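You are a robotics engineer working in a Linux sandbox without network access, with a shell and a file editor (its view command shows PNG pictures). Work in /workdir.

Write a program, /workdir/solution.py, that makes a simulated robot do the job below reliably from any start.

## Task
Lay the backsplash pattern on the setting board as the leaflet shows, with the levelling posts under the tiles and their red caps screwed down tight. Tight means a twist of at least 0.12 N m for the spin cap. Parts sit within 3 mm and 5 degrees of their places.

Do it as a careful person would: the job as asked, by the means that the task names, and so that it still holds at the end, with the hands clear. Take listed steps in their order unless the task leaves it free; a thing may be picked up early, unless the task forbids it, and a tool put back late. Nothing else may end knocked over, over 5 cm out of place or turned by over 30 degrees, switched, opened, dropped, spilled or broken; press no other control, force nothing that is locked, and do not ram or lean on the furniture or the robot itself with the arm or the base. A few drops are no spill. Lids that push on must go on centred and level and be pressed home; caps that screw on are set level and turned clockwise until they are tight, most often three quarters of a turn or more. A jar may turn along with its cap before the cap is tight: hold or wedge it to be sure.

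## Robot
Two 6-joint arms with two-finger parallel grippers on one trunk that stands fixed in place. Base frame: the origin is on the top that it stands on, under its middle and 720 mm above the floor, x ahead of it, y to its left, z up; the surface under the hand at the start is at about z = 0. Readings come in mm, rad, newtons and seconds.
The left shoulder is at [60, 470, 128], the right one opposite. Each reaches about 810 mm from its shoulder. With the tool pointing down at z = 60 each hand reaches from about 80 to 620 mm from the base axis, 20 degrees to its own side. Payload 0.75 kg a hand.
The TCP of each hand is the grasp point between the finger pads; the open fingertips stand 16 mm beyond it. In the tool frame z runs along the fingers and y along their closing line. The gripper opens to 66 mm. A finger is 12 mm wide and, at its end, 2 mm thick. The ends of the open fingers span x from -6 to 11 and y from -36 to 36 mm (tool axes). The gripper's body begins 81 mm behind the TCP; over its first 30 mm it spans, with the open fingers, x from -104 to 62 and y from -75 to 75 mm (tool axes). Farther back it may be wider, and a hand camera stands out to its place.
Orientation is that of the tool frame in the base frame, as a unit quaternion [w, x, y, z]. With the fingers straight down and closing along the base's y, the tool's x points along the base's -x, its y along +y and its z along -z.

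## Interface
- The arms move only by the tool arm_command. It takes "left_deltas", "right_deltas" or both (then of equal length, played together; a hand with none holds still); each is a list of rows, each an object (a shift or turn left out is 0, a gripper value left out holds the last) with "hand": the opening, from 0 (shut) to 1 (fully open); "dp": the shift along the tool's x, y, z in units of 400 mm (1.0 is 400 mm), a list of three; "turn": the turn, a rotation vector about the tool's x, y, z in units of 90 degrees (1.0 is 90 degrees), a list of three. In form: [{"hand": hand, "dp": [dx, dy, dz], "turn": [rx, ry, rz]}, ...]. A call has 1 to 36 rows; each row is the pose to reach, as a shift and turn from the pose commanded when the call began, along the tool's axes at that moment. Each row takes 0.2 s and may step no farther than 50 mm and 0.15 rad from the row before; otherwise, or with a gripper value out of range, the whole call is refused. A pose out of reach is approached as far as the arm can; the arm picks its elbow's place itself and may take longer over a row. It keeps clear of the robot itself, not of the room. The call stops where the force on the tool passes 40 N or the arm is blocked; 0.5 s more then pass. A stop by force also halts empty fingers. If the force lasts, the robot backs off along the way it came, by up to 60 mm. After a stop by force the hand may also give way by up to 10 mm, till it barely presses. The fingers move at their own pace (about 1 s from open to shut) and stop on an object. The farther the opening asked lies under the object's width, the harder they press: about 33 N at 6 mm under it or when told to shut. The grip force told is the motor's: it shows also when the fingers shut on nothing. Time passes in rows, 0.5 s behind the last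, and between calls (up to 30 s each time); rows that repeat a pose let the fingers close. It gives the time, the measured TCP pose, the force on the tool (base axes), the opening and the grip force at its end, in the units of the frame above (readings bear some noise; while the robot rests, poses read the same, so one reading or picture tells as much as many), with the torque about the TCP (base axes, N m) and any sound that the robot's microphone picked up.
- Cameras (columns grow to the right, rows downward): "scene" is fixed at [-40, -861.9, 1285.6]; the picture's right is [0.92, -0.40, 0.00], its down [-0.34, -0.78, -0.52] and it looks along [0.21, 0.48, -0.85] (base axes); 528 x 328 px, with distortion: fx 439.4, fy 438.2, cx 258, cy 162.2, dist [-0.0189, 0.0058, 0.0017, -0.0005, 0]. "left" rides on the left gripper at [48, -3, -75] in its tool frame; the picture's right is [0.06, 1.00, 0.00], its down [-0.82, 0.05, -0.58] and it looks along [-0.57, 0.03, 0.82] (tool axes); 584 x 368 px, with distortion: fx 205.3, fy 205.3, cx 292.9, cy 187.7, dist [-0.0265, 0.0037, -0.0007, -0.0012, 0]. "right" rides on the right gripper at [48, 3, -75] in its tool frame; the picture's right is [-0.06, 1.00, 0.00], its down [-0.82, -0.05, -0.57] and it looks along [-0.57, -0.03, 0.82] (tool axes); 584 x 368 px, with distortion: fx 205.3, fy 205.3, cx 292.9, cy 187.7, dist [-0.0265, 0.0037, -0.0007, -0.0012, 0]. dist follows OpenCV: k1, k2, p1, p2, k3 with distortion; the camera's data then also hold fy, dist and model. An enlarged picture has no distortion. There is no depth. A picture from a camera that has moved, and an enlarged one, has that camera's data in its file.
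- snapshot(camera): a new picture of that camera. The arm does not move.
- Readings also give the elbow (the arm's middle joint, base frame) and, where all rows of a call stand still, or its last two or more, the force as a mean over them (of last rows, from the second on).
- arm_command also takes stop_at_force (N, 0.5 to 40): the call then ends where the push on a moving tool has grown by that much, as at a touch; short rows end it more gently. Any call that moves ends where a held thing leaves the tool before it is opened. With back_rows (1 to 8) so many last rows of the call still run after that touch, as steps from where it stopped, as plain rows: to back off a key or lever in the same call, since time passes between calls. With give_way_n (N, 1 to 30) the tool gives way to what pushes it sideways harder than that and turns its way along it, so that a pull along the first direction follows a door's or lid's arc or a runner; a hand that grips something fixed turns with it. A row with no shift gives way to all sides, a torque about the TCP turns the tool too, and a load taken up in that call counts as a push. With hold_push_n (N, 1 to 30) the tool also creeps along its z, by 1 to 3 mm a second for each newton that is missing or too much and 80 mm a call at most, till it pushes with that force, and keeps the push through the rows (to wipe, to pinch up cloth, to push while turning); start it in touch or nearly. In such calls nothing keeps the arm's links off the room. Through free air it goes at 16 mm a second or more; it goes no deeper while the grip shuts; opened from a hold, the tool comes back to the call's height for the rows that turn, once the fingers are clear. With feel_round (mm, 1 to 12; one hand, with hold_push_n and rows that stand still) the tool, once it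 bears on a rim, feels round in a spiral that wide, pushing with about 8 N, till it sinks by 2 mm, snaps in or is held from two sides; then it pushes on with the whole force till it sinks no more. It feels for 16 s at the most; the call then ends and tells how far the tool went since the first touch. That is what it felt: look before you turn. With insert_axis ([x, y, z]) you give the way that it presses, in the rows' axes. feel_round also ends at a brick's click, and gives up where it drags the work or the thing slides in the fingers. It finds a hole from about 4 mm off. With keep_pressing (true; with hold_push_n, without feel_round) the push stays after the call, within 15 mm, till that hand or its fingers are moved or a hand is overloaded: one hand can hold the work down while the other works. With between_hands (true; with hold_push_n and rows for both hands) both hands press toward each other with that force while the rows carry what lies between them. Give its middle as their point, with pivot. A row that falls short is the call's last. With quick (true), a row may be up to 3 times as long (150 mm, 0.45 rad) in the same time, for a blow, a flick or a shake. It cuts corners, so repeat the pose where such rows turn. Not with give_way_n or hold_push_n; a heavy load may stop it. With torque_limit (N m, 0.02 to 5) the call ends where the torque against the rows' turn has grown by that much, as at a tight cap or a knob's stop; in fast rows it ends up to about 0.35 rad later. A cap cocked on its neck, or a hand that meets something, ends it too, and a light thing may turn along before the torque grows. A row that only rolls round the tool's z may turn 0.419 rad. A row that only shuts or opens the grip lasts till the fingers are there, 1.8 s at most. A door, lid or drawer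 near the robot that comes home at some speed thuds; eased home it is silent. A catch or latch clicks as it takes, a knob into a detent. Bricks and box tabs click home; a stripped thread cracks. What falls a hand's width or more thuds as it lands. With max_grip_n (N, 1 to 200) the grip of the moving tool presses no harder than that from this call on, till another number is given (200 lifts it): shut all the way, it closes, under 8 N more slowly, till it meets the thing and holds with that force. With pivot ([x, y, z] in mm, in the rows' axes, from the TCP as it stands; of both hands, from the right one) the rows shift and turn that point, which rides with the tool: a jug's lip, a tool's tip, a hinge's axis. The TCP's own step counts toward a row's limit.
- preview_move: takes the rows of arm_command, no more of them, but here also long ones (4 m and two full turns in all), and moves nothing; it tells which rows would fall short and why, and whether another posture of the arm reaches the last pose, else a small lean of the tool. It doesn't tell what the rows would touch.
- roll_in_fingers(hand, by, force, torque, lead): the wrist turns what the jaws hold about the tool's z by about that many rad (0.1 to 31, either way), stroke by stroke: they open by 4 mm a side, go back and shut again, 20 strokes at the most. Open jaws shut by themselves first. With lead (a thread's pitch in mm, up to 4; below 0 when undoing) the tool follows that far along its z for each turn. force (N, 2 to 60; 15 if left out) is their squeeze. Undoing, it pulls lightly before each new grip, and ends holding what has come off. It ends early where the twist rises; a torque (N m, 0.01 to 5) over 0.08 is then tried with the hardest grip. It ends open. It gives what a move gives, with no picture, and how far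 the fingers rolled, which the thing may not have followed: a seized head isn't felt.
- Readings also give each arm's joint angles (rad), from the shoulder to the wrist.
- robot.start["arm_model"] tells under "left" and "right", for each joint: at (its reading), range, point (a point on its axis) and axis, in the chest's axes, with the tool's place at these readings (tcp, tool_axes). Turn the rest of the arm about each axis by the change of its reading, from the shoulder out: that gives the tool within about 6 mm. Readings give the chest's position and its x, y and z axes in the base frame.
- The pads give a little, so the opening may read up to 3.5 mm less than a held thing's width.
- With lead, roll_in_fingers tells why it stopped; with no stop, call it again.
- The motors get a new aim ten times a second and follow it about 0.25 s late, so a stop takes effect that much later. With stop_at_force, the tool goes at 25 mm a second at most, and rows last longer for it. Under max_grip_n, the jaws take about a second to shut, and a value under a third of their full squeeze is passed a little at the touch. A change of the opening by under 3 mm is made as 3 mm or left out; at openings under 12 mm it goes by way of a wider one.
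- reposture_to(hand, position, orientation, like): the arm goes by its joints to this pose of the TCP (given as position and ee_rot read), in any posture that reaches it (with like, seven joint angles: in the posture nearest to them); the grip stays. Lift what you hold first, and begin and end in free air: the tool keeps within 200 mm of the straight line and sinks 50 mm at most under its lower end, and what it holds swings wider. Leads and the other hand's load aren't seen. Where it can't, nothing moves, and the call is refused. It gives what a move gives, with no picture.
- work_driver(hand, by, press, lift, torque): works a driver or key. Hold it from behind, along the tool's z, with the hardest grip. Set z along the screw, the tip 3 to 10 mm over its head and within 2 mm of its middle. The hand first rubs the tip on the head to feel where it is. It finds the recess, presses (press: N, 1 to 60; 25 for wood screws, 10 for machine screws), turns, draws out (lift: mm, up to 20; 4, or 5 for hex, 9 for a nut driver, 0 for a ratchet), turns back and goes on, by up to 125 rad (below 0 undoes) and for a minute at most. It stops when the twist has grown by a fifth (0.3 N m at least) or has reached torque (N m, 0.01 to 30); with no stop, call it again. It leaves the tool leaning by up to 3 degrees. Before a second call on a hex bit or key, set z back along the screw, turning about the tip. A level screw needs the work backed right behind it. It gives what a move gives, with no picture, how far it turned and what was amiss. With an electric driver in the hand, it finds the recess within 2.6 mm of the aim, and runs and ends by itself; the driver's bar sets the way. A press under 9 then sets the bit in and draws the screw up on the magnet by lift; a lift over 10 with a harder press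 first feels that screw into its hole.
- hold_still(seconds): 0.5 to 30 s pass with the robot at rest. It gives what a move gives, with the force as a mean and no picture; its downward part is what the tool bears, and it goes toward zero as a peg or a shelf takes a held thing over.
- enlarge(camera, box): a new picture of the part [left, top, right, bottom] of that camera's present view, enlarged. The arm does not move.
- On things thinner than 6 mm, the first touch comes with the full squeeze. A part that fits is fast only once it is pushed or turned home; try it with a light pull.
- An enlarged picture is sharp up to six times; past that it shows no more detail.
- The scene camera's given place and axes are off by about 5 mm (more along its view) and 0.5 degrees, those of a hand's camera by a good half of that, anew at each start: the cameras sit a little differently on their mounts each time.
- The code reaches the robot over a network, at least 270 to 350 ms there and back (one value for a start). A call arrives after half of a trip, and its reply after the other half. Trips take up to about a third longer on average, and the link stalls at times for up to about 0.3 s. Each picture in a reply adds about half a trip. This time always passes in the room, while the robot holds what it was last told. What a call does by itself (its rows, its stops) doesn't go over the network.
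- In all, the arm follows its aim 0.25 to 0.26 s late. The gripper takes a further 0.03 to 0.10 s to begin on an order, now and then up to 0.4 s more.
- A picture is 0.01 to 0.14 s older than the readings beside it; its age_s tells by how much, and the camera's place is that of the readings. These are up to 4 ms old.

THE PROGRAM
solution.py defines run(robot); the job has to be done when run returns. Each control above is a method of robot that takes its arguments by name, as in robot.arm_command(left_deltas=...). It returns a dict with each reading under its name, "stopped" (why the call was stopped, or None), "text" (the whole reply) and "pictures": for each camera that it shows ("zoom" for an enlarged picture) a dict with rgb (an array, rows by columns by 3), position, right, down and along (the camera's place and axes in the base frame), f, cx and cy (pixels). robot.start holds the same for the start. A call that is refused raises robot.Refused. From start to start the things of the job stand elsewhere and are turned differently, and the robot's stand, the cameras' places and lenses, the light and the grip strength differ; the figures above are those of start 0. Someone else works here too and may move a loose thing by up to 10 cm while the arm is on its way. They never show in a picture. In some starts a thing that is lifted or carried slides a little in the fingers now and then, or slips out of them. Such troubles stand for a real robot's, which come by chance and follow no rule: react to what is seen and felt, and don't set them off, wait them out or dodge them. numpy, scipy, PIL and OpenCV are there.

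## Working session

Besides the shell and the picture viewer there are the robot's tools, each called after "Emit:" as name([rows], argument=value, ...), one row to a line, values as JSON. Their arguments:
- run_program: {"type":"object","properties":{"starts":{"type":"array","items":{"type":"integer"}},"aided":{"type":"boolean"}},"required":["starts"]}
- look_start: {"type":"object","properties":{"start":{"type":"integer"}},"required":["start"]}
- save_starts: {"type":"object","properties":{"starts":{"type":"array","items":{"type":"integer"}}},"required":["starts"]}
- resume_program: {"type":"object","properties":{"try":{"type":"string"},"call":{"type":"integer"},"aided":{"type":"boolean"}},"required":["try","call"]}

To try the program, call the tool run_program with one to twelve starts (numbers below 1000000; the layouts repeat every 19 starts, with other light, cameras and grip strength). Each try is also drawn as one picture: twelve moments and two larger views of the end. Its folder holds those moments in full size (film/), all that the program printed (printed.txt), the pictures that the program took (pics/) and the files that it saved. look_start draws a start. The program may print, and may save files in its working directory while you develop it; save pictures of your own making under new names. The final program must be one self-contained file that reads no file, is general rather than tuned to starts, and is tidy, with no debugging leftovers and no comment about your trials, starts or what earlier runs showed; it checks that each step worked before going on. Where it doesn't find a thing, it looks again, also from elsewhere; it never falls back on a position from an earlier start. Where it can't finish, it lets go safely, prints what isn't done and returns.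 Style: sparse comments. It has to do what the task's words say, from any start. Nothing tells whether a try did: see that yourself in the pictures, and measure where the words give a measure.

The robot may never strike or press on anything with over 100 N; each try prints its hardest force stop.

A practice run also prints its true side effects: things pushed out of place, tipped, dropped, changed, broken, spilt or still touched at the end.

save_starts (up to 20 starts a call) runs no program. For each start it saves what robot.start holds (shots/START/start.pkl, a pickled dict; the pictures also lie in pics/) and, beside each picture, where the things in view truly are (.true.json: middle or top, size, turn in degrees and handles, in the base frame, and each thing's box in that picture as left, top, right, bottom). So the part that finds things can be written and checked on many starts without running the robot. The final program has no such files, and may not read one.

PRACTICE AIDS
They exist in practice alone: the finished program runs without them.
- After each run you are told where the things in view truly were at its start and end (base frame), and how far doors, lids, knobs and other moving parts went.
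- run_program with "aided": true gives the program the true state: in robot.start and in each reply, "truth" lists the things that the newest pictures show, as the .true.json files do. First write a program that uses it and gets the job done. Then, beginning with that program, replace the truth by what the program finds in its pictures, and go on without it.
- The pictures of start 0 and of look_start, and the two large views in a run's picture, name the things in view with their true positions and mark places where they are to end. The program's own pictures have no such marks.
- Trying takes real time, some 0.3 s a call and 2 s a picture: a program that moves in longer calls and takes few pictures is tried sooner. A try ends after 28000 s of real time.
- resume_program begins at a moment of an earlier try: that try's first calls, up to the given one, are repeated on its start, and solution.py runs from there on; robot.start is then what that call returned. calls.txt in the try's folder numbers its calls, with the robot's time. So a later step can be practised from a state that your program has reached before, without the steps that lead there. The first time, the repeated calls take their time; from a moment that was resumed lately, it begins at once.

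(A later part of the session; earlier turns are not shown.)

```bash
cd /workdir && cat src/10_geom.py src/20_arm.py
```

```text
import copy
from collections import Counter
from contextlib import suppress
from functools import lru_cache
from itertools import islice, product

import cv2
import numpy as np
from scipy import ndimage
from scipy.optimize import least_squares
from scipy.spatial import ConvexHull
from scipy.spatial.transform import Rotation

UP = np.array([0.0, 0.0, 1.0])


# ---------------------------------------------------------------- poses

def rot(axis, angle):
    c, s = np.cos(angle), np.sin(angle)
    i, j = (axis + 1) % 3, (axis + 2) % 3
    R = np.eye(3)
    R[i, i] = R[j, j] = c
    R[j, i], R[i, j] = s, -s
    return R


def pose(R=None, p=(0, 0, 0)):
    T = np.eye(4)
    if R is not None:
        T[:3, :3] = R
    T[:3, 3] = p
    return T


def flat(x, y, z=0.0, yaw=0.0):
    return pose(rot(2, yaw), (x, y, z))


def inv(T):
    return pose(T[:3, :3].T, -T[:3, :3].T @ T[:3, 3])


def apply(T, X):
    return np.asarray(X, float) @ T[:3, :3].T + T[:3, 3]


def twist(v):
    return pose(Rotation.from_rotvec(v[3:]).as_matrix(), v[:3])


def untwist(T):
    return np.r_[T[:3, 3], Rotation.from_matrix(T[:3, :3]).as_rotvec()]


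def raised(T, dz):
    return flat(0, 0, dz) @ T


def yaw_of(T):
    return np.arctan2(T[1, 0], T[0, 0])


def tilt_of(T):
    return np.arccos(np.clip(T[2, 2], -1, 1))


def wrap(angle, period=2 * np.pi):
    return (angle + period / 2) % period - period / 2


def pointing_down(p, yaw=0.0, lean=0.0):
    """Tool pose; the camera looks along yaw and a positive lean takes the wrist backwards."""
    return pose(rot(2, yaw) @ rot(1, -lean) @ np.diag([-1.0, 1.0, -1.0]), p)


# ---------------------------------------------------------------- arms

SIDE = {'left': -1, 'right': 1}
UPPER_ARM, FOREARM, HAND = np.array([59.55, 0.0, 300.0]), 300.0, 199.8
OPEN = 66.0
FRICTION = np.array([2.8, 11.0, 5.5, 2.5, 3.0, 3.0]) * 1e-3
STICTION = np.array([4.5, 14.0, 8.0, 4.5, 4.5, 4.5]) * 1e-3
STIFFNESS = np.array([43.0, 200.0, 180.0, 60.0, 30.0, 8.0]) * 1e3
SAG = np.array([0.0, -8.0, 0.0, 0.0, 0.0, 0.0]) * 1e-3


def shoulder(name):
    return np.array([60.0, -470.0 * SIDE[name], 128.0])


def forward(name, q):
    s = SIDE[name]
    base = rot(2, s * q[0])
    fore = base @ rot(1, q[1] + q[2])
    R = fore @ rot(2, s * q[3]) @ rot(1, q[4]) @ rot(2, s * q[5])
    return pose(R, shoulder(name) + base @ rot(1, q[1]) @ UPPER_ARM + fore[:, 2] * FOREARM + R[:, 2] * HAND)


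def inverse(name, T, bend=0.2):
    """Joint angles for a tool pose, or None; bend is the least bend of the elbow."""
    s = SIDE[name]
    w = T[:3, 3] - T[:3, 2] * HAND - shoulder(name)
    upper, crank = np.linalg.norm(UPPER_ARM), np.arctan2(UPPER_ARM[0], UPPER_ARM[2])
    c = (w @ w - upper ** 2 - FOREARM ** 2) / (2 * upper * FOREARM)
    if not -0.9 < c < np.cos(bend):
        return None
    e = np.arccos(c)
    turn = np.arctan2(w[1], w[0])
    lift = np.arctan2(np.hypot(w[0], w[1]), w[2]) - np.arctan2(FOREARM * np.sin(e), upper + FOREARM * np.cos(e))
    M = (rot(2, turn) @ rot(1, lift + e)).T @ T[:3, :3]
    return np.array([s * turn, lift - crank, e + crank, s * np.arctan2(M[1, 2], M[0, 2]),
                     np.arccos(np.clip(M[2, 2], -1, 1)), s * np.arctan2(M[2, 1], -M[2, 0])])


class Trouble(Exception):
    """The job cannot go on."""


class Blocked(Trouble):
    """A move cannot be made as planned."""


class Slipped(Trouble):
    """The held part has left the fingers."""


class Arm:
    """One arm. Poses are true ones: the readings with the calibrated base and joint offsets applied."""

    def __init__(self, robot, name):
        self.robot, self.name = robot, name
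        self.base, self.offset = np.eye(4), np.zeros(6)
        self.lag, self.load = np.zeros(6), None
        self.read(robot.start)
        self.before = self.q
        self.told_mount = inv(forward(name, self.q)) @ camera_pose(robot.start['pictures'][name])
        self.mount = self.told_mount.copy()
        self.wide = View(robot.start['pictures'][name], self)

    def read(self, reply):
        """Takes in a reply; the tool's position is told more finely than the joint angles and refines them."""
        q = np.delete(reply[self.name + '_joint angles'], 2)
        here = forward(self.name, q)[:3, 3]
        J = np.stack([(forward(self.name, q + d)[:3, 3] - here) / 1e-4 for d in np.eye(6) * 1e-4], 1)
        self.q = q + J.T @ np.linalg.solve(J @ J.T + 100 ** 2 * np.eye(3), reply[self.name + '_position'] - here)
        self.opening = reply[self.name + '_opening']
        self.torque = abs(reply[self.name + '_wrist_torque'][2])
        self.reply = reply

    def tool_at(self, q):
        return self.base @ forward(self.name, q + self.offset)

    @property
    def tool(self):
        return self.tool_at(self.q)

    def joints(self, T, bend=0.3):
        q = inverse(self.name, inv(self.base) @ T, bend)
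        if q is None:
            return None
        q = q - self.offset
        within = abs(q[0]) < 2.6 and -1.5 < q[1] < 1.17 and abs(q[3]) < 1.6 and 0.35 < q[4] < 2.14 and abs(q[5]) < 2.98
        return q if within else None

    def command(self, aims, hand=None, **options):
        """Plays aims (joint angles of the motors) as rows from the present aim."""
        origin = inv(forward(self.name, self.q + self.lag + SAG))
        rows = []
        for q in aims:
            step = untwist(origin @ forward(self.name, q + SAG))
            rows.append({'dp': (step[:3] / 400).tolist(), 'turn': (step[3:] / (np.pi / 2)).tolist()})
            if hand is not None:
                rows[-1]['hand'] = float(np.clip(hand / OPEN, 0, 1))
        self.before = self.q
        try:
            self.read(self.robot.arm_command(**{self.name + '_deltas': rows}, **options))
        except self.robot.Refused as refusal:
            raise Blocked(str(refusal))
        stopped, short = self.reply['stopped'], 'out of reach' in self.reply['text']
        self.lag = -SAG if stopped else np.zeros(6) if short else aims[-1] - self.q
        if self.load and ('left the tool' in (stopped or '') or self.opening < max(self.load.shape.width - 6, 1.2)):
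            raise Slipped('a %s slipped from the %s hand' % (self.load.shape.name, self.name))
        return not (stopped or short)

    def follow(self, path, free=True, **options):
        """Follows joint angles, leading each joint by its friction in the way that it has to go."""
        before, lead, aims = self.q, self.lag, []
        for i, q in enumerate(path):
            ahead = path[min(i + 2, len(path) - 1)] - before
            lead = np.where(np.abs(ahead) > 1.1e-3, np.sign(ahead) * FRICTION, np.clip(lead, -FRICTION, FRICTION))
            aims.append(q + lead)
            before = q
        start = self.q
        done = self.command(aims, **options)
        if done and free:
            moved = (self.q - start) * np.sign(lead) > 2.5e-3
            self.lag = np.where(moved | (np.abs(self.q - start) > 0.03), lead, np.clip(self.lag, -FRICTION, FRICTION))
        return done

    def path(self, start, goal, speed):
        """Eased joint path that swings round the shoulder with the tool's radius and height blended evenly."""
        centre = shoulder(self.name)
        ends = [forward(self.name, q + self.offset)[:3, 3] - centre for q in (start, goal)]
        ends = np.array([(np.hypot(p[0], p[1]), np.arctan2(p[1], p[0]), p[2]) for p in ends])

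        def at(t):
            q = start + (goal - start) * t
            r, a, z = ends[0] + (ends[1] - ends[0]) * t
            T = pose(forward(self.name, q + self.offset)[:3, :3], centre + (r * np.cos(a), r * np.sin(a), z))
            exact = inverse(self.name, T, 0.15)
            return q if exact is None else q + wrap(exact - self.offset - q)

        marks = [forward(self.name, at(t)) for t in np.linspace(0, 1, 9)]
        steps = np.array([untwist(inv(a) @ b) for a, b in zip(marks, marks[1:])])
        size = 8 * max(np.linalg.norm(steps[:, :3], axis=1).max() / speed, np.linalg.norm(steps[:, 3:], axis=1).max() / 0.115)
        pace = np.r_[0.5, np.ones(max(int(np.ceil(size)) - 1, 0)), 0.5, 0.2, 0.05]
        return [at(t) for t in np.cumsum(pace) / pace.sum()]

    def move(self, T, speed=34.0, **options):
        goal = self.joints(T, 0.2)
        if goal is None:
            raise Blocked('a pose is out of reach')
        path = self.path(self.q, goal, speed)
        while path:
            count = len(path) if len(path) <= 26 else min(26, len(path) - 5)
            if not self.follow(path[:count], **options):
                return False
            path = path[count:]
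        return True

    def miss(self, T):
        tool = self.tool
        return np.r_[T[:3, 3] - tool[:3, 3], Rotation.from_matrix(T[:3, :3] @ tool[:3, :3].T).as_rotvec()]

    def jacobian(self):
        return np.stack([self.miss(self.tool_at(self.q + d)) / 1e-4 for d in np.eye(6) * 1e-4], 1)

    def nudge(self, change):
        """Moves some joints by a little and eases the pull on the others, so that they stay stuck."""
        way, change = np.sign(change), np.clip(change, -0.02, 0.02)
        stuck = np.where(way * self.lag > FRICTION, np.minimum(np.abs(self.lag) + 1.5e-3, 0.035), 0)
        lead = np.where(way == 0, 0.5 * self.lag, way * np.max([np.abs(change) + FRICTION, STICTION, stuck], axis=0))
        start = self.q
        done = self.command([self.q + lead] * 2)
        self.lag = np.where((self.q - start) * way > 1.4e-3, way * FRICTION, self.lag)
        return done

    def settle(self, T, across=0.5, height=0.8, tries=8):
        """Closes in on T: with the large joints as far as friction lets them, the rest with the wrist."""
        for turn in range(tries + 1):
            error, J = self.miss(T), self.jacobian()
            change = np.linalg.solve(J, error)
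            if np.hypot(*error[:2]) < across and abs(error[2]) < height and np.abs(error[3:]).max() < 0.015:
                return True
            coarse = np.where(np.abs(change) > 3e-3, change, 0) * (1, 1, 1, 0, 0, 0)
            if abs(error[2] - J[2] @ coarse) > 0.8 * height:
                coarse[2] += (error[2] - J[2] @ coarse) / J[2, 2]
            rest = error - J @ coarse
            fine = np.linalg.solve(J[[0, 1, 5], 3:], rest[[0, 1, 5]])
            fine = np.where(np.abs(fine) > (3e-3 * across, 3e-3 * across, 5e-3), fine, 0)
            if turn == tries or not (self.move(T, 4) if np.abs(change).max() > 0.035 else self.nudge(np.r_[coarse[:3], fine])):
                break
        return False

    def bear_down(self, force, depth):
        """Sets the motors so that the tool still pushes down with that force when it has sunk by depth."""
        J = self.jacobian()
        way = np.linalg.solve(J, -depth * np.eye(6)[2])
        self.command([self.q + way + np.sign(way.round(3)) * FRICTION - J[2] * force / STIFFNESS] * 2)

    def ease(self):
        self.command([self.q + np.clip(self.lag, -FRICTION / 2, FRICTION / 2)])

    def roll(self, by, step, **options):
        """Turns the wrist alone, clockwise as seen from above."""
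        shares = np.linspace(0, 1, max(int(np.ceil(abs(by) / step)), 1) + 1)[1:]
        return self.command([self.q + self.lag + np.eye(6)[5] * SIDE[self.name] * by * share for share in shares], **options)

    @property
    def wrist(self):
        return SIDE[self.name] * self.q[5]

    def grip(self, width):
        self.load = None
        self.command([self.q + self.lag], hand=width)

    def foresee(self, T):
        """A view without a picture of its own, for the geometry of the camera at a tool pose."""
        view = copy.copy(self.wide)
        view.opening = OPEN
        view.locate(T)
        return view

    def look(self, box=None):
        if box is None:
            return View(self.robot.snapshot(camera=self.name)['pictures'][self.name], self)
        return View(self.robot.enlarge(camera=self.name, box=[int(round(b)) for b in box])['pictures']['zoom'], self)


def camera_pose(picture):
    u, _, vt = np.linalg.svd(np.c_[picture['right'], picture['down'], picture['along']])
    return pose(u @ vt, picture['position'])
```

```bash
cd /workdir && cat src/30_shapes.py src/40_view.py src/55_parts.py
```

```text
# ---------------------------------------------------------------- shapes

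class Solid:
    """A convex body with points strung along its edges."""

    def __init__(self, corners, gap=2.5, crease=0.55):
        self.corners, self.style = np.array(corners, float), (gap, crease)
        hull = ConvexHull(self.corners)
        self.planes = np.unique(hull.equations.round(5), axis=0)
        points, ways, faces = [], [], []
        for i, simplex in enumerate(hull.simplices):
            for k, j in enumerate(hull.neighbors[i]):
                if j < i or hull.equations[i, :3] @ hull.equations[j, :3] > 0.9999:
                    continue
                a, b = self.corners[np.delete(simplex, k)]
                length = np.linalg.norm(b - a)
                count = int(np.clip(round(length / gap), 1, 25))
                for t in (np.arange(count) + 0.5) / count:
                    points.append(a + (b - a) * t)
                    ways.append((b - a) / length)
                    faces.append(hull.equations[[i, j], :3])
        self.points, self.ways, self.faces = np.array(points), np.array(ways), np.array(faces)
        self.sharp = (self.faces[:, 0] * self.faces[:, 1]).sum(1) < np.cos(crease)

    def hides(self, eye, X, grow=0.0):
        """Whether the body lies between the eye and the points (all in its own frame)."""
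        start = self.planes[:, :3] @ eye + self.planes[:, 3] - grow
        rate = (X - eye) @ self.planes[:, :3].T
        t = -start / np.where(np.abs(rate) < 1e-9, 1e-9, rate)
        enter = np.where(rate < 0, t, 0).max(1)
        leave = np.where(rate >= 0, t, 1).min(1)
        return enter < np.minimum(leave, 1)


def box(x, y, z0, z1):
    return [(a * x / 2, b * y / 2, z) for a in (-1, 1) for b in (-1, 1) for z in (z0, z1)]


def turned(profile, sides=32):
    angles = np.arange(sides) * 2 * np.pi / sides
    return [(r * np.cos(a), r * np.sin(a), z) for r, z in profile for a in angles]


class Shape:
    """A part as convex solids. Its frame has z up from the middle of its foot; the fingers close along y."""

    def __init__(self, name, solids, size=(1, 1, 1), period=0.0, width=None):
        self.name, self.solids, self.size, self.period = name, solids, np.array(size, float), period
        self.width, self.upright, self.lie = width or self.size[1], self, np.eye(4)

    def edges(self, eye):
        """Points, directions and outline flags of the edges seen from the eye."""
        found = []
        for solid in self.solids:
            front = np.einsum('nkc,nc->nk', solid.faces, eye - solid.points) > 0
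            outline = front[:, 0] != front[:, 1]
            seen = outline | (front.all(1) & solid.sharp)
            for other in self.solids:
                if other is not solid:
                    seen &= ~other.hides(eye, solid.points, -0.15)
                    outline &= ~other.hides(eye, eye + (solid.points - eye) * 3)
            found.append((solid.points[seen], solid.ways[seen], outline[seen]))
        return [np.concatenate(column) for column in zip(*found)]

    def hides(self, eye, X, grow=0.0):
        return np.any([solid.hides(eye, X, grow) for solid in self.solids], axis=0)


class Fallen(Shape):
    """A part that has tipped over by an angle about the x or y axis. Turning it back by RIGHTING lets it drop onto its foot."""

    def __init__(self, upright, axis, angle, width, yaw=0.0):
        R = rot(axis, angle) @ rot(2, yaw)
        corners = np.concatenate([solid.corners for solid in upright.solids]) @ R.T
        lie = pose(R, -corners.min(0) - np.ptp(corners, axis=0) * (0.5, 0.5, 0))
        solids = [Solid(apply(lie, solid.corners), *solid.style) for solid in upright.solids]
        super().__init__('fallen ' + upright.name, solids, np.ptp(corners, axis=0), 2 * np.pi, width)
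        self.upright, self.lie, self.axis = upright, lie, axis
        tipped = pose(rot(axis, -RIGHTING))
        self.tipped = raised(tipped, -apply(tipped @ lie, corners @ R)[:, 2].min())


def trim_corners():
    corners = []
    for x, radius in ((62.6, 8.9), (63.7, 7.7)):
        arc = [(radius * np.cos(a), 11 + radius * np.sin(a)) for a in np.linspace(0, np.pi, 13)]
        corners += [(end * x, y, z) for end in (-1, 1) for y, z in arc + [(-radius, 0), (radius, 0)]]
    return corners


def glaze(x, y):
    return Solid(box(x, y, 4, 11) + box(x - 2, y - 2, 12, 12)[::2], 2.0, 1.0)


LONG = Shape('long tile', [glaze(101, 48)], (101, 48, 12), np.pi)
SQUARE = Shape('square tile', [glaze(48, 48)], (48, 48, 12), np.pi / 2)
TRIM = Shape('pencil trim', [Solid(trim_corners(), 1.2, 1.0)], (127.5, 18, 20), np.pi)
POST = Shape('levelling post', [Solid(box(24, 30, 0, 2.1), 1.2), Solid(box(16.3, 3.7, 2.1, 10.7) + box(8, 2.1, 13.7, 13.7)[::2], 1.2),
                                Solid(turned([(2, 13.7), (2, 35.3), (1.3, 36.2)], 24), 1.5, 1.0)], (24, 30, 36.2), np.pi, 3.7)
CAP = Shape('spin cap', [Solid(turned([(19, 0), (19, 2.7), (13.5, 10.9)], 64), 2.5, 1.2),
                         Solid(turned([(13.2, 10.9), (13.2, 30)], 40), 2.0), Solid(turned([(2.45, 30), (2.45, 30.1)], 16))], (38, 38, 30), 0.0, 26.4)
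RIGHTING = 1.14
FALLEN = (Fallen(TRIM, 0, np.pi / 2, 20.0), Fallen(POST, 1, 1.87, 4.0), Fallen(POST, 1, 1.95, 4.0, np.pi / 2),
          Fallen(CAP, 1, 1.78, 26.4), Fallen(CAP, 1, np.pi, 38.0))

# Sections of a finger in the tool's frame: z, least and greatest x, thickness.
FINGER = np.array([(16, -3.2, 8.5, 2), (-20, -16, 18.5, 13), (-45, -26, 26, 21), (-62, -22, 24, 23)], float)


def finger(side, opening, grow=0.0):
    """Corners of a finger's hull in the tool's frame."""
    return np.array([(x, side * (opening / 2 + y), z + grow) for z, x0, x1, thick in FINGER
                     for x in (x0 - grow, x1 + grow) for y in (-grow, thick + grow)])

# ---------------------------------------------------------------- pictures

class View:
    """A picture of a hand camera with the arm's joint angles at that moment."""

    def __init__(self, picture, arm):
        self.arm, self.q, self.opening, self.holding = arm, arm.q.copy(), arm.opening, arm.load is not None
        self.rgb = np.asarray(picture['rgb'])[..., :3]
        self.height, self.width = self.rgb.shape[:2]
        self.focal = np.array([picture['f'], picture.get('fy') or picture['f']])
        self.centre = np.array([picture['cx'], picture['cy']])
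        self.dist = np.zeros(5) if picture.get('dist') is None else np.array(picture['dist'], float)
        r, g, b = np.moveaxis(np.log(self.rgb.astype(np.float32) + 20), -1, 0)
        self.colour = np.dstack([(r + g + b) / 3, r - g, b - g])
        self.warmth = r - b
        self.locate()

    def locate(self, tool=None):
        self.tool = self.arm.tool_at(self.q) if tool is None else tool
        self.camera = self.tool @ self.arm.mount
        self.eye = self.camera[:3, 3]

    def project(self, X):
        """Pixels of points given in the camera's frame."""
        z = np.maximum(X[..., 2], 1e-3)
        x, y = X[..., 0] / z, X[..., 1] / z
        k1, k2, p1, p2, k3 = self.dist
        r = np.minimum(x * x + y * y, 4.0)
        g = 1 + r * (k1 + r * (k2 + r * k3))
        bent = [x * g + 2 * p1 * x * y + p2 * (r + 2 * x * x), y * g + p1 * (r + 2 * y * y) + 2 * p2 * x * y]
        return np.stack(bent, -1) * self.focal + self.centre

    def pixels(self, X):
        return self.project(apply(inv(self.camera), X))

    def inside(self, uv, margin=0.0):
        return ((uv >= margin) & (uv <= (self.width - 1 - margin, self.height - 1 - margin))).all(-1)

    def clear(self, blockers=(), grow=1.0):
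        """Mask of the pixels that neither the fingers nor the blockers (shape, pose) cover."""
        mask = np.ones((self.height, self.width), np.uint8)
        for side in (-1, 1):
            self.paint(mask, apply(self.tool, finger(side, self.opening, grow)), 0)
        if self.holding:
            self.paint(mask, apply(self.tool @ flat(2, 0), box(24, self.opening + 3.5, -24, 14)), 1)
        for shape, T in blockers:
            for solid in shape.solids:
                self.paint(mask, apply(T, solid.corners + grow * np.sign((solid.corners - solid.corners.mean(0)).round(2))), 0)
        return mask

    def paint(self, mask, corners, value):
        local = apply(inv(self.camera), corners)
        local = local[local[:, 2] > 4]
        if len(local) > 2:
            outline = cv2.convexHull(np.clip(self.project(local), -2e4, 2e4).astype(np.float32))
            cv2.fillConvexPoly(mask, outline.round().astype(np.int32), value)


def sample(image, uv, nearest=False):
    grid = uv.reshape(-1, uv.shape[-2], 2).astype(np.float32)
    mode, border = (cv2.INTER_NEAREST, cv2.BORDER_CONSTANT) if nearest else (cv2.INTER_LINEAR, cv2.BORDER_REPLICATE)
    return cv2.remap(image, grid, None, mode, borderMode=border).reshape(uv.shape[:-1] + image.shape[2:])


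def frame_at(view, X, ways):
    """Pixels of edge points with the edges' directions and normals in the picture."""
    uv = view.pixels(X)
    along = view.pixels(X + 0.1 * ways) - uv
    along /= np.linalg.norm(along, axis=1, keepdims=True) + 1e-12
    return uv, along, along[:, ::-1] * (-1, 1)


class Marks:
    """Points of a model, each with the places along its normal where the picture shows an edge."""

    def __init__(self, view, points, normals, places, weights, unit):
        self.view, self.points, self.normals = view, points, normals
        self.places, self.weights, self.unit = places, weights, unit

    def misses(self, T):
        """Distances to the edges in mm, for the model at T."""
        at = (self.view.pixels(apply(T, self.points)) * self.normals).sum(1)
        return (at[:, None] - self.places) / self.unit[:, None]

    def slopes(self, T):
        here = self.misses(T)[:, 0]
        return np.stack([(self.misses(T @ twist(d))[:, 0] - here) / d.sum() for d in np.diag([0.01] * 3 + [1e-4] * 3)], 1)

    def matches(self, T, width):
        """The likeliest edge of each point: its distance and weight."""
        misses = self.misses(T)
        weights = self.weights / (1 + (misses / width) ** 2) ** 2
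        rows, best = np.arange(len(misses)), weights.argmax(1)
        return misses[rows, best], weights[rows, best]


def adjust(marks, poses, prior, limits, width, rounds=3, noise=0.6):
    """Moves the model onto the marks of each view. limits tell how far it may lie from the prior, in its own axes;
    its poses in the views may differ by what the cameras' places are in doubt."""
    count = len(marks)
    doubt = np.kron(np.ones((count, count)), np.diag(np.square(limits))) + np.diag(np.tile(WOBBLE, count) ** 2) * (count > 1)
    for _ in range(rounds):
        H = np.linalg.inv(doubt)
        g = H @ np.concatenate([untwist(inv(prior) @ T) for T in poses])
        for m, T, own in zip(marks, poses, np.arange(len(g)).reshape(-1, 6)):
            J = m.slopes(T)
            miss, weight = m.matches(T, width)
            H[np.ix_(own, own)] += J.T @ (J * weight[:, None]) / noise ** 2
            g[own] += J.T @ (weight * miss) / noise ** 2
        poses = [T @ twist(step) for T, step in zip(poses, -np.linalg.solve(H, g).reshape(-1, 6))]
    return poses


def spread(across, height, tilt, turn):
    return np.r_[across, across, height, np.radians([tilt, tilt, turn])]


WOBBLE = spread(0.3, 0.2, 0.15, 0.1)


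def edge_marks(view, T, points, ways, middle, reach, clear, judge, choices=3):
    """Finds colour steps within reach mm of the model's edges; judge(inner, outer, index) rates each by its two sides."""
    X = apply(T, points)
    uv, along, normal = frame_at(view, X, ways @ T[:3, :3].T)
    normal = normal * np.sign(((uv - view.pixels(apply(T, middle))) * normal).sum(1) + 1e-9)[:, None]
    depth = apply(inv(view.camera), X)[:, 2]
    keep = np.nonzero((depth > 20) & view.inside(uv, 2) & (sample(clear, uv, True) > 0))[0]
    if len(keep) < 5:
        return None
    uv, along, normal, unit = uv[keep], along[keep], normal[keep], view.focal[0] / depth[keep]
    step = max(0.5, np.median(unit) / 8)
    count = int(reach * np.median(unit) / step) + 8
    k = np.arange(-count, count + 1)
    line = uv[:, None] + normal[:, None] * (k * step)[:, None]
    profile = np.mean([sample(view.colour, line + along[:, None] * d * step) for d in (-4, -2, 0, 2, 4)], axis=0)
    slope = np.linalg.norm(ndimage.gaussian_filter1d(profile, 1.5, axis=1, order=1) * (1, 1.3, 1.3), axis=2)
    usable = ndimage.minimum_filter1d(sample(clear, line, True), 5, axis=1, mode='constant') > 0
    peak = (slope >= np.roll(slope, 1, 1)) & (slope > np.roll(slope, -1, 1)) & usable
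    peak[:, :6] = peak[:, -6:] = False
    floor = 2.0 * np.median(slope) + 0.006
    rating = peak * slope ** 2 / (slope ** 2 + floor ** 2)
    smooth = ndimage.uniform_filter1d(profile, 3, axis=1)
    rating = rating * judge(np.roll(smooth, 5, 1), np.roll(smooth, -5, 1), keep)
    rows, best = np.arange(len(keep))[:, None], np.argsort(-rating, axis=1)[:, :choices]
    before, at, after = (slope[rows, np.clip(best + d, 0, 2 * count)] for d in (-1, 0, 1))
    fine = np.clip((after - before) / np.maximum(4 * at - 2 * before - 2 * after, 1e-9), -0.5, 0.5)
    places = (uv * normal).sum(1)[:, None] + (k[best] + fine) * step
    return Marks(view, points[keep], normal, places, rating[rows, best], unit)


def search(marks, T, limits, width=0.6, samples=500, rounds=7):
    """Best small motion of the model onto its marks, by sampling ever more narrowly."""
    rng = np.random.default_rng(0)
    slopes = np.concatenate([m.slopes(T) for m in marks]).astype(np.float32)
    misses = np.concatenate([m.misses(T) for m in marks]).astype(np.float32)
    weights = np.concatenate([m.weights for m in marks]).astype(np.float32)
    some = slice(None, None, max(1, len(slopes) // 150))
    slopes, misses, weights = slopes[some], misses[some], weights[some]
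    elite, size = np.zeros((1, 6)), np.array(limits)
    for _ in range(rounds):
        moves = np.r_[elite, elite[rng.integers(len(elite), size=samples)] + rng.normal(size=(samples, 6)) * size]
        blur = max(width, 0.3 * np.sqrt(np.mean(np.square(slopes @ np.diag(size)).sum(1))))
        gaps = (moves.astype(np.float32) @ slopes.T)[..., None] + misses
        scores = (weights / (1 + (gaps / blur) ** 2)).max(2).mean(1) - 0.004 * np.square(moves / limits).sum(1)
        elite, size = moves[np.argsort(-scores)[:12]], size * 0.55
    return T @ twist(elite[0])

# ---------------------------------------------------------------- parts

def face_points(shape, count):
    marks = np.linspace(-1, 1, count) * {POST: 0.42, CAP: 0.24}.get(shape.upright, 0.33)
    height = 0.06 if shape.upright is POST else 0.55 if shape in FALLEN else 0.95
    return apply(shape.lie, np.dstack(np.meshgrid(marks, marks, [height])).reshape(-1, 3) * shape.upright.size)


def face_colour(view, shape, T, clear):
    """Median colour of the part's top as the view shows it, or None."""
    uv = view.pixels(apply(T, face_points(shape, 9)))
    shown = sample(clear, uv, True) > 0
    return np.median(sample(view.colour, uv)[shown], axis=0) if shown.sum() >= 5 else None


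def likeness(colours, own, shading=0.6):
    gap = colours - own
    return np.exp(-0.5 * (np.square(gap[..., 1:]).sum(-1) / (0.1 + 0.3 * np.hypot(*own[1:])) ** 2 + (gap[..., 0] / shading) ** 2))


def part_marks(view, shape, T, reach, clear, own):
    seen = face_colour(view, shape, T, clear)
    own = own if seen is None else seen
    if own is None:
        return None
    points, ways, outline = shape.edges(apply(inv(T), view.eye))

    def judge(inner, outer, index):
        fits = 0.25 + 0.75 * np.clip(0.3 + 1.5 * (likeness(inner, own) - likeness(outer, own)), 0, 1)
        return np.where(outline[index, None], fits, 0.4)

    return edge_marks(view, T, points, ways, shape.size * UP / 2, reach, clear, judge)


def fit_part(views, shape, prior, limits, blockers=(), own=None):
    """Pose of a part near the prior, the share of its edges that the views confirm, and how well they do."""
    masks, poses = {view: view.clear(blockers) for view in views}, [prior] * len(views)
    for reach in (2.5 * max(limits[:2]) + 0.7 * limits[5] * shape.size[0] + 1.1, 2.0, 1.2):
        marks = [part_marks(view, shape, T, reach, masks[view], own) for view, T in zip(views, poses)]
        if not any(marks):
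            return prior, 0.0, 0.0
        views, poses, marks = zip(*[(m.view, T, m) for T, m in zip(poses, marks) if m])
        width = max(0.35, 0.8 / np.median(np.concatenate([m.unit for m in marks])))
        if reach > 2:
            poses = [search(marks, prior, limits, 1.5 * width)] * len(marks)
        poses = adjust(marks, poses, prior, limits, width * (2 if reach > 2 else 1), noise=2 * width)
    found = np.concatenate([m.matches(T, 2 * width)[1] for m, T in zip(marks, poses)])
    return prior @ twist(np.mean([untwist(inv(prior) @ T) for T in poses], axis=0)), np.mean(found > 0.2), found.mean()


def grain(view, unit, clear):
    """Field of the picture's edge directions, as doubled angles; unit is the pixels to a millimetre."""
    smooth = cv2.GaussianBlur(view.colour * np.float32([1, 1.3, 1.3]), (0, 0), max(0.7, 0.25 * unit))
    du, dv = (cv2.Sobel(smooth, -1, *d, scale=0.125) for d in ((1, 0), (0, 1)))
    power = (du * du + dv * dv).sum(2)
    field = np.dstack([(du * du - dv * dv).sum(2), 2 * (du * dv).sum(2)])
    return (field * (clear / (power + 9 * np.median(power) + (0.03 / unit) ** 2))[..., None]).astype(np.float32)


def evidence(views, shape, poses, own, blur, blockers=()):
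    """How well the views show the part at each of the poses, which come with like ones next to each other."""
    edges, colours = np.zeros(len(poses)), np.zeros(len(poses))
    for view in views:
        clear = view.clear(blockers)
        unit = view.focal[0] / np.linalg.norm(poses[:, :3, 3].mean(0) - view.eye)
        field = cv2.GaussianBlur(grain(view, unit, clear), (0, 0), blur * unit)
        alike = np.where(clear, likeness(view.colour, own, 0.3), 0.5).astype(np.float32)
        for batch in np.array_split(np.arange(len(poses)), len(poses) // 300 + 1):
            points, ways, _ = shape.edges(apply(inv(poses[batch[len(batch) // 2]]), view.eye))
            some = slice(None, None, len(points) // (90 if len(poses) > 100 else 1000) + 1)
            local = (inv(view.camera) @ poses[batch])[:, :3].astype(np.float32)
            uv, ahead, face = (view.project(X.astype(np.float32) @ local[..., :3].transpose(0, 2, 1) + local[:, None, :, 3])
                               for X in (points[some], points[some] + 0.5 * ways[some], face_points(shape, 4)))
            du, dv = np.moveaxis(ahead - uv, -1, 0)
            found = sample(field, uv, True)
            edges[batch] += ((found[..., 0] * (dv * dv - du * du) - 2 * found[..., 1] * du * dv) / (du * du + dv * dv + 1e-9)).mean(1)
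            colours[batch] += sample(alike, face).mean(1)
    return edges / len(views) * (1 if shape.upright is POST else 0.2 + 0.8 * colours / len(views))


def locate(views, shape, poses, own, limits, blockers=(), likely=None, count=5):
    """The pose among these that explains the views best, refined, with the share of its edges that they confirm and its rating."""
    scores, corners = evidence(views, shape, poses, own, 1.0, blockers), np.array(box(*shape.size[:2], 0, shape.size[2]))
    places, starts = poses[:, :3, :3] @ corners.T + poses[:, :3, 3:], [] if likely is None else [likely]
    while len(starts) < count and scores.max() > -1:
        starts.append(poses[scores.argmax()])
        scores[np.linalg.norm(places - places[scores.argmax()], axis=1).max(1) < 3.5] = -1
    fits = [fit_part(views, shape, T, limits, blockers, own) for T in starts]
    ratings = [quality * evidence(views, shape, T[None], own, 0.6, blockers)[0] for T, _, quality in fits]
    ratings[0] *= 1.0 if likely is None else 1.15
    return *fits[np.argmax(ratings)][:2], max(ratings)


def variants(T, **ranges):
    """The pose shifted along and turned about its own axes by all combinations of the ranges (mm and degrees)."""
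    axes = [np.asarray(ranges.get(name, [0.0]), float) for name in ('x', 'y', 'z', 'roll', 'pitch', 'yaw')]
    moves = np.stack(np.meshgrid(*axes, indexing='ij'), -1).reshape(-1, 6)
    poses = np.tile(np.eye(4), (len(moves), 1, 1))
    poses[:, :3, :3], poses[:, :3, 3] = Rotation.from_rotvec(moves[:, 3:], degrees=True).as_matrix(), moves[:, :3]
    return T @ poses


def steps(limit, step):
    count = int(limit / step)
    return np.arange(-count, count + 1) * step
```

```bash
cd /workdir && cat src/70_plan.py src/75_pattern.py src/90_run.py
```

```text
# ---------------------------------------------------------------- planning

FINGERTIPS = np.array([2.7, 0.0, 16.0])
LEANS = (0.0, 0.12, -0.12, 0.24, -0.24, 0.36, -0.36, 0.48, 0.6)
HOVER = 48.0
# Height of the fingertips and the places along the part where it may be taken. At the first, the camera sees both its ends.
HOLDS = {LONG: (3.5, (-8, 0, 10, -22, 22, -36, 36, -42, 42)), SQUARE: (3.5, (0, 12, -12, 17, -17)),
         TRIM: (4.0, (-20, -34, -48, 0, 25, 48)), CAP: (16.0, (-FINGERTIPS[0],)), POST: (4.5, (0,))}
HOLDS.update(zip(FALLEN, ((6.0, (0,)), (2.0, (4.5,)), (2.0, (5.5,)), (8.0, (6.5,)), (20.0, (0,)))))
# Sideways leans for parts that lie too far off, or too near the arm's foot, to be taken squarely.
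ROLLS = {LONG: (0, 0.12, -0.12), SQUARE: (0, 0.12, -0.12), TRIM: (0, 0.12, -0.12, 0.24, -0.24), CAP: (0,),
         POST: (0, 0.15, -0.15, 0.3, -0.3, 0.42, -0.42)}
# Ways to fit the fingers round a part: their play, shift to one side, rise, the margin that they need and the cost.
FITS = ([(14, 0, 0, 8, 0.0), (14, 0, 0, 2, 1.5), (8, 0, 0, 2, 3.0)]
        + [(play, aside, rise, 0, 5.0 + 0.3 * rise ** 2 + cost) for rise in (0, 1.5, 3, 4.5, 5.8)
           for play, aside, cost in ((8, 0, 0), (14, 5.5, 1), (14, -5.5, 1), (4, 0, 2))]
        + [(4, 0, 2, -2, 22.0)])
FITS.sort(key=lambda fit: fit[-1])


def block(x, y, z, step=12.0):
    return np.stack(np.meshgrid(*(np.linspace(a, b, int((b - a) / step) + 2) for a, b in (x, y)), z), -1).reshape(-1, 3)


# Rail, bracket, camera and wrist of the gripper.
BODY = np.concatenate([block((-18, 18), (-75, 75), (-73, -101)), block((-118, -35), (-22, 22), (-97, -140)),
                       block((38, 62), (-9, 9), (-73, -95)), block((-40, 40), (-40, 40), (-130, -220), 30.0)])
HULL = np.r_[BODY, finger(-1, OPEN), finger(1, OPEN)]


def foot_room(arm, q, points=HULL):
    """How far the hand stays outside the zone round the arm's own foot that the robot will not enter."""
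    X = apply(forward(arm.name, q + SAG), points)
    return np.maximum(np.linalg.norm((X - shoulder(arm.name))[:, :2], axis=1) - 110.6, X[:, 2] - 90.3).min()


@lru_cache(maxsize=64)
def finger_points(opening):
    rings = np.r_[np.linspace(*FINGER[:2], 15), np.linspace(*FINGER[1:3], 4), FINGER[3:]]
    return np.array([(x, side * (opening / 2 + y), z) for z, x0, x1, thick in rings
                     for side in (-1, 1) for y in (0, thick) for x in np.linspace(x0, x1, 6)])


def underside(shape):
    half = shape.size[:2] / 2
    return block((-half[0], half[0]), (-half[1], half[1]), (0.0,), 7.0)


class Terrain(Grid):
    """Heights of all that stands on the table, or finely of the part of it round a point."""

    def __init__(self, board, things, near=None):
        super().__init__(*(((-200, -950), (950, 950), 2.0) if near is None else (near - 200, near + 200, 0.5)))
        height, self.grown = np.zeros(self.shape, np.float32), {}
        self.fill(height, apply(board, BOARD.solids[0].corners), BED_HEIGHT)
        for x, y in RECESSES:
            self.fill(height, apply(board @ flat(x, y), box(31, 25, 0, 0)), BED_HEIGHT - 3)
        solids = [apply(T, solid.corners) for shape, T in things if shape not in (EASEL, BOARD) for solid in shape.solids]
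        for corners in sorted(solids, key=lambda corners: corners[:, 2].max()):
            self.fill(height, corners, float(corners[:, 2].max()))
        depth = (self.xy - board[:2, 3]) @ board[:2, 0] - EASEL_FRONT
        self.grown[0] = np.where(self.cover([(EASEL, board)]), 10 + EASEL_SLOPE * depth, height).astype(np.float32)

    def under(self, points, margin=0):
        """Greatest height within margin mm of each point."""
        if margin not in self.grown:
            disc = cv2.getStructuringElement(cv2.MORPH_ELLIPSE, (2 * int(abs(margin) / self.cell) + 1,) * 2)
            self.grown[margin] = (cv2.dilate if margin > 0 else cv2.erode)(self.grown[0], disc)
        cells = np.clip(np.round((points[..., :2] - self.low) / self.cell).astype(int), 0, np.array(self.shape) - 1)
        return self.grown[margin][cells[..., 0], cells[..., 1]]

    def room(self, points, margin):
        return (points[:, 2] - self.under(points, margin)).min()

    def resting(self, shape, poses):
        """The level poses lowered and tilted until the part's foot bears on the terrain."""
        if len(poses) > 10000:
            return np.concatenate([self.resting(shape, some) for some in np.array_split(poses, len(poses) // 10000 + 1)])
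        half = shape.size[:2] / 2 - 0.6
        foot = block((-half[0], half[0]), (-half[1], half[1]), (0.0,), 2.2)[:, :2]
        if shape is CAP:
            foot = foot[np.abs(np.linalg.norm(foot, axis=1) - 17) < 1.3]
        else:
            foot = foot[(np.abs(foot) > half - 0.1).any(1) | (np.arange(len(foot)) % 23 == 0)]
        ground = self.under(foot @ poses[:, :2, :2].transpose(0, 2, 1) + poses[:, None, :2, 3])
        foot, slopes = foot.astype(np.float32), np.zeros((len(poses), 2), np.float32)
        for softness in np.geomspace(5, 0.12, 22, dtype=np.float32):
            gaps = ground - slopes @ foot.T
            bearing = np.exp(np.maximum(gaps - gaps.max(1, keepdims=True), -20 * softness) / softness)
            slopes += 1.2 * softness * (bearing @ foot) / bearing.sum(1, keepdims=True) / np.square(half, dtype=np.float32)
        rested = poses.copy()
        rested[:, 2, 3] = (ground - slopes @ foot.T).max(1)
        tilts = np.c_[slopes[:, 1], -slopes[:, 0], np.zeros(len(poses))]
        rested[:, :3, :3] = poses[:, :3, :3] @ Rotation.from_rotvec(np.arcsin(np.clip(tilts, -0.7, 0.7))).as_matrix()
        return rested


class Grasp:
    """An arm's way to hold a part that lies at a pose; tool is the hand's pose in the part's frame."""

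    def __init__(self, shape, T, way, turn, roll):
        self.arm, shift, lean = way
        self.pose, self.roll = T @ flat(0, 0, 0, turn), roll
        height, shifts = HOLDS[shape]
        middle, overhang = shape.size[2] / 2, (shape.size[1] - shape.width) / 2
        tips = pointing_down((shift, 0, height + 3 * abs(lean) - middle), 0, lean)
        self.tool = pose(rot(0, roll), UP * (middle + overhang * abs(roll))) @ tips @ flat(*-FINGERTIPS)
        self.opening = shape.width + shape.size[2] * abs(roll)
        self.cost = abs(shift - shifts[0]) / 12 + 12 * lean ** 2 + 2 * abs(lean) + (4 + 20 * abs(roll) if roll else 0)
        self.slack = self.margin = None

    def fit(self, terrain, fits):
        """Takes the first of the fits that leaves the fingers room; tells whether there is one."""
        for play, aside, rise, margin, cost in fits:
            tool = flat(0, aside, rise) @ self.tool
            if terrain.room(apply(self.pose @ tool, finger_points(self.opening + play)), margin) > 0.4:
                self.tool, self.slack, self.margin = tool, play / 2 - abs(aside), margin
                self.opening += play
                self.cost += cost
                return True
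        return False

    def likeness(self, other):
        gap = untwist(inv(other.pose @ other.tool) @ self.pose @ self.tool) / (30, 30, 30, 0.35, 0.35, 0.35)
        return np.exp(-gap @ gap) * (self.arm is other.arm)


def ways_to_hold(arms, shape, leans=LEANS):
    return [(arm, shift, lean) for arm in arms for shift in HOLDS[shape][1] for lean in leans]


def grasps(shape, T, terrain, ways, fits=FITS, rolls=(0,), failed=(), turns=None):
    """The cheapest grasp of a part at T, for each way to hold it that can be reached and leaves room."""
    found = {}
    for way, roll, turn in product(ways, rolls, turns or np.arange(0, 2 * np.pi - 0.01, shape.period or np.pi / 8)):
        arm = way[0]
        if np.linalg.norm((T[:3, 3] - shoulder(arm.name))[:2]) > 660 + 230 * np.hypot(way[2], roll):
            continue
        grasp = Grasp(shape, T, way, turn, roll)
        if way in found and found[way].cost <= grasp.cost:
            continue
        tool = grasp.pose @ grasp.tool
        high = arm.joints(raised(tool, HOVER), 0.35)
        low = None if high is None else arm.joints(tool)
        if low is None or terrain.room(apply(tool, BODY), 8) < 6:
            continue
        room = min(foot_room(arm, low), foot_room(arm, high))
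        if room > -6 and grasp.fit(terrain, fits):
            grasp.cost += 3 * (terrain.room(apply(tool, BODY), 16) < 14) + 0.1 * max(15 - room, 0) ** 2
            grasp.cost += 4 * max(0.85 - high[2], 0) + 0.08 * low[5] ** 2 + 2 * max(abs(low[5]) - 2.6, 0)
            grasp.cost += sum(6 * grasp.likeness(other) for other in failed)
            if way not in found or grasp.cost < found[way].cost:
                found[way] = grasp
    return found


def releases(shape, T, terrain, ways):
    return grasps(shape, T, terrain, ways, [(4, 0, 0, 4, 0.0), (4, 0, 0, 2, 1.5)])


def best_pair(takes, gives):
    pairs = [(takes[way].cost + gives[way].cost, takes[way], gives[way]) for way in takes if way in gives]
    return min(pairs, key=lambda pair: pair[0], default=(np.inf, None, None))


def cheapest(found, count):
    return sorted(found, key=lambda way: found[way].cost)[:count]


def free_spots(shape, terrain, rings, span):
    """Poses on the bare table with room for a part, those nearest to the rings (centre, radius) first."""
    spots = np.dstack(np.meshgrid(np.arange(110, 560, 12), np.arange(-420, 421, 12))).reshape(-1, 2)
    spots = spots[np.argsort(np.max([np.abs(np.linalg.norm(spots - centre[:2], axis=1) - radius) for centre, radius in rings], axis=0))]
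    poses = (flat(*spot, 0, yaw) for spot in spots[terrain.under(spots, 16) == 0] for yaw in np.arange(0, span, np.pi / 12))
    footprint = underside(shape)
    return (T for T in poses if terrain.room(apply(T, footprint), 8) >= 0)


def best_relay(shape, takes, gives, terrain):
    """Cost and first leg of the best way to put a part down on a free spot and take it up anew."""
    best = np.inf, None, None
    rings = [(shoulder(way[0].name), 400) for found in (takes, gives) for way in cheapest(found, 1)]
    for tried, T in enumerate(free_spots(shape, terrain, rings, shape.period or 0.1) if len(rings) == 2 else ()):
        cost, take, give = best_pair(takes, grasps(shape, T, terrain, cheapest(takes, 5), FITS[:3]))
        if cost < best[0]:
            cost += best_pair(grasps(shape, T, terrain, cheapest(gives, 6), FITS[:3]), gives)[0]
            best = min(best, (cost + (terrain.room(apply(T, underside(shape)), 16) < 0), take, give), key=lambda pair: pair[0])
        if tried > (150 if best[1] else 2000):
            break
    return best


def handy_spots(arm, shape, held, terrain, attitude=np.eye(4)):
    """Poses on the bare table, near the hand, in which the arm can let go of a part that it holds so."""
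    for spot in free_spots(shape, terrain, [(shoulder(arm.name), 380), (arm.tool[:3, 3], 0)], 2 * np.pi):
        tool = spot @ attitude @ inv(held)
        joints = (arm.joints(raised(tool, height), 0.45) for height in (0, HOVER))
        if (all(q is not None and foot_room(arm, q) > 20 for q in joints) and terrain.room(apply(tool, BODY), 8) > 6
                and terrain.room(apply(raised(tool, 9), finger_points(shape.width + 20)), 8) > 0):
            yield spot @ attitude


def righting(arms, part, near, terrain):
    """A slanting grasp of a fallen part and the pose to tip it into. Where it can only be taken squarely, it is laid in the open."""
    shape, takes = part.shape, []
    for slant, side in product((0.26, 0) if shape.axis == 0 else (0.6, 0.45, 0.3, 0), (1, -1)):
        roll, lean = np.eye(2)[shape.axis] * side * slant
        ways = [(arm, side * HOLDS[shape][1][0], -lean) for arm in arms]
        for take in grasps(shape, part.pose, near, ways, FITS, [roll], part.failed, [np.pi * (side < 0)]).values():
            take.pose, take.tool = part.pose, inv(part.pose) @ take.pose @ take.tool
            takes.append((take.cost - 25 * slant + 15 * (slant == 0), take, shape.tipped if slant else np.eye(4)))
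    for _, take, attitude in sorted(takes, key=lambda found: found[0]):
        for spot in handy_spots(take.arm, shape, inv(take.tool), terrain, attitude):
            return part, take, spot, False
    return None


def route(arm, goal, terrain, least=0):
    """Poses that lead the hand, with what it holds, to the goal clear of the terrain and at least so high."""
    low = finger_points(arm.opening)
    if arm.load:
        low = np.r_[low, apply(arm.load.held, underside(arm.load.shape))]

    def room(q):
        T = arm.tool_at(q)
        return np.array([min(terrain.room(apply(T, low), 8), terrain.room(apply(T, BODY), 16) - 4), foot_room(arm, q, np.r_[HULL, low])])

    def drawn(T, height, share):
        T = flat(*((shoulder(arm.name) - T[:3, 3]) * (share, share, 0))) @ raised(T, max(height - T[2, 3], 0))
        return within_reach(arm, T, 0.3)

    start, end = arm.tool, arm.joints(goal, 0.2)
    if end is None:
        raise Blocked('a pose is out of reach')
    enough = np.min([(14.0, 10.0), room(arm.q) - 2, room(end) - 2], axis=0)
    for height, share in [(0, 0)] + [(height, share) for share in (0, 0.15, 0.3, -0.5) for height in (85, 105, 130, 170, 230)]:
        stops = [(drawn(T, height, share), T) for T in (start, goal)]
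        stops = [stop for stop, T in stops if np.linalg.norm((stop - T)[:3, 3]) > 3] + [goal]
        joints = [arm.q] + [arm.joints(T, 0.2) for T in stops]
        if height >= least and all(q is not None for q in joints) and all(
                (room(q) >= enough).all() for a, b in zip(joints, joints[1:]) for q in arm.path(a, b, 10.0)):
            return stops
    raise Blocked('no free way for the %s hand' % arm.name)

# The leaflet's steps: kind of part and its place on the board.
PATTERN = ([('post', x, y) for x, y in RECESSES]
           + [('trim', 79.5, 66.25), ('trim', 79.5, -66.25)]
           + [('green', 41.5, 79.5), ('orange', 41.5, 0.0), ('white', 41.5, -79.5)]
           + [('blue', -11.5, 106.0), ('white', -11.5, 26.5), ('green', -11.5, -79.5)]
           + [('white', -64.5, 79.5), ('green', -64.5, -26.5), ('orange', -64.5, -106.0)]
           + [('cap', x, y) for x, y in RECESSES])
SEAT_HEIGHT = {'post': -3.0, 'cap': 12.0}


def label(number):
    kind, x, y = PATTERN[number]
    colour = '' if kind in KINDS[kind].name else kind + ' '
    return 'the %s%s at (%d, %d) on the board' % (colour, KINDS[kind].name, x, y)


def seat(kind, x, y):
    """A part's final pose in the board's frame."""
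    return flat(x, y, SEAT_HEIGHT.get(kind, 0.0), np.pi / 2)


def dodge(place, shape):
    """Shift across the row and turn that keep a tile 1 mm farther off the posts beside its place on the board."""
    beside = [(y - place[1, 3], np.sign(place[0, 3] - x)) for x, y in RECESSES
              if abs(x - place[0, 3]) < 30 and abs(y - place[1, 3]) < shape.size[0] / 2 + 8]
    if len(beside) == 2:
        return 0.0, -beside[0][1] / beside[0][0]
    return (beside[0][1] if beside else 0.0), 0.0


def run(robot):
    job = Job(robot)
    try:
        job.get_bearings()
        job.lay_pattern()
    except Exception as trouble:
        say(_tb.format_exc())
        print('Stopped: %s.' % trouble)
        print('Not done: %s.' % ', '.join(label(number) for number in job.undone))
    for arm in job.arms:
        job.withdraw(arm)
```

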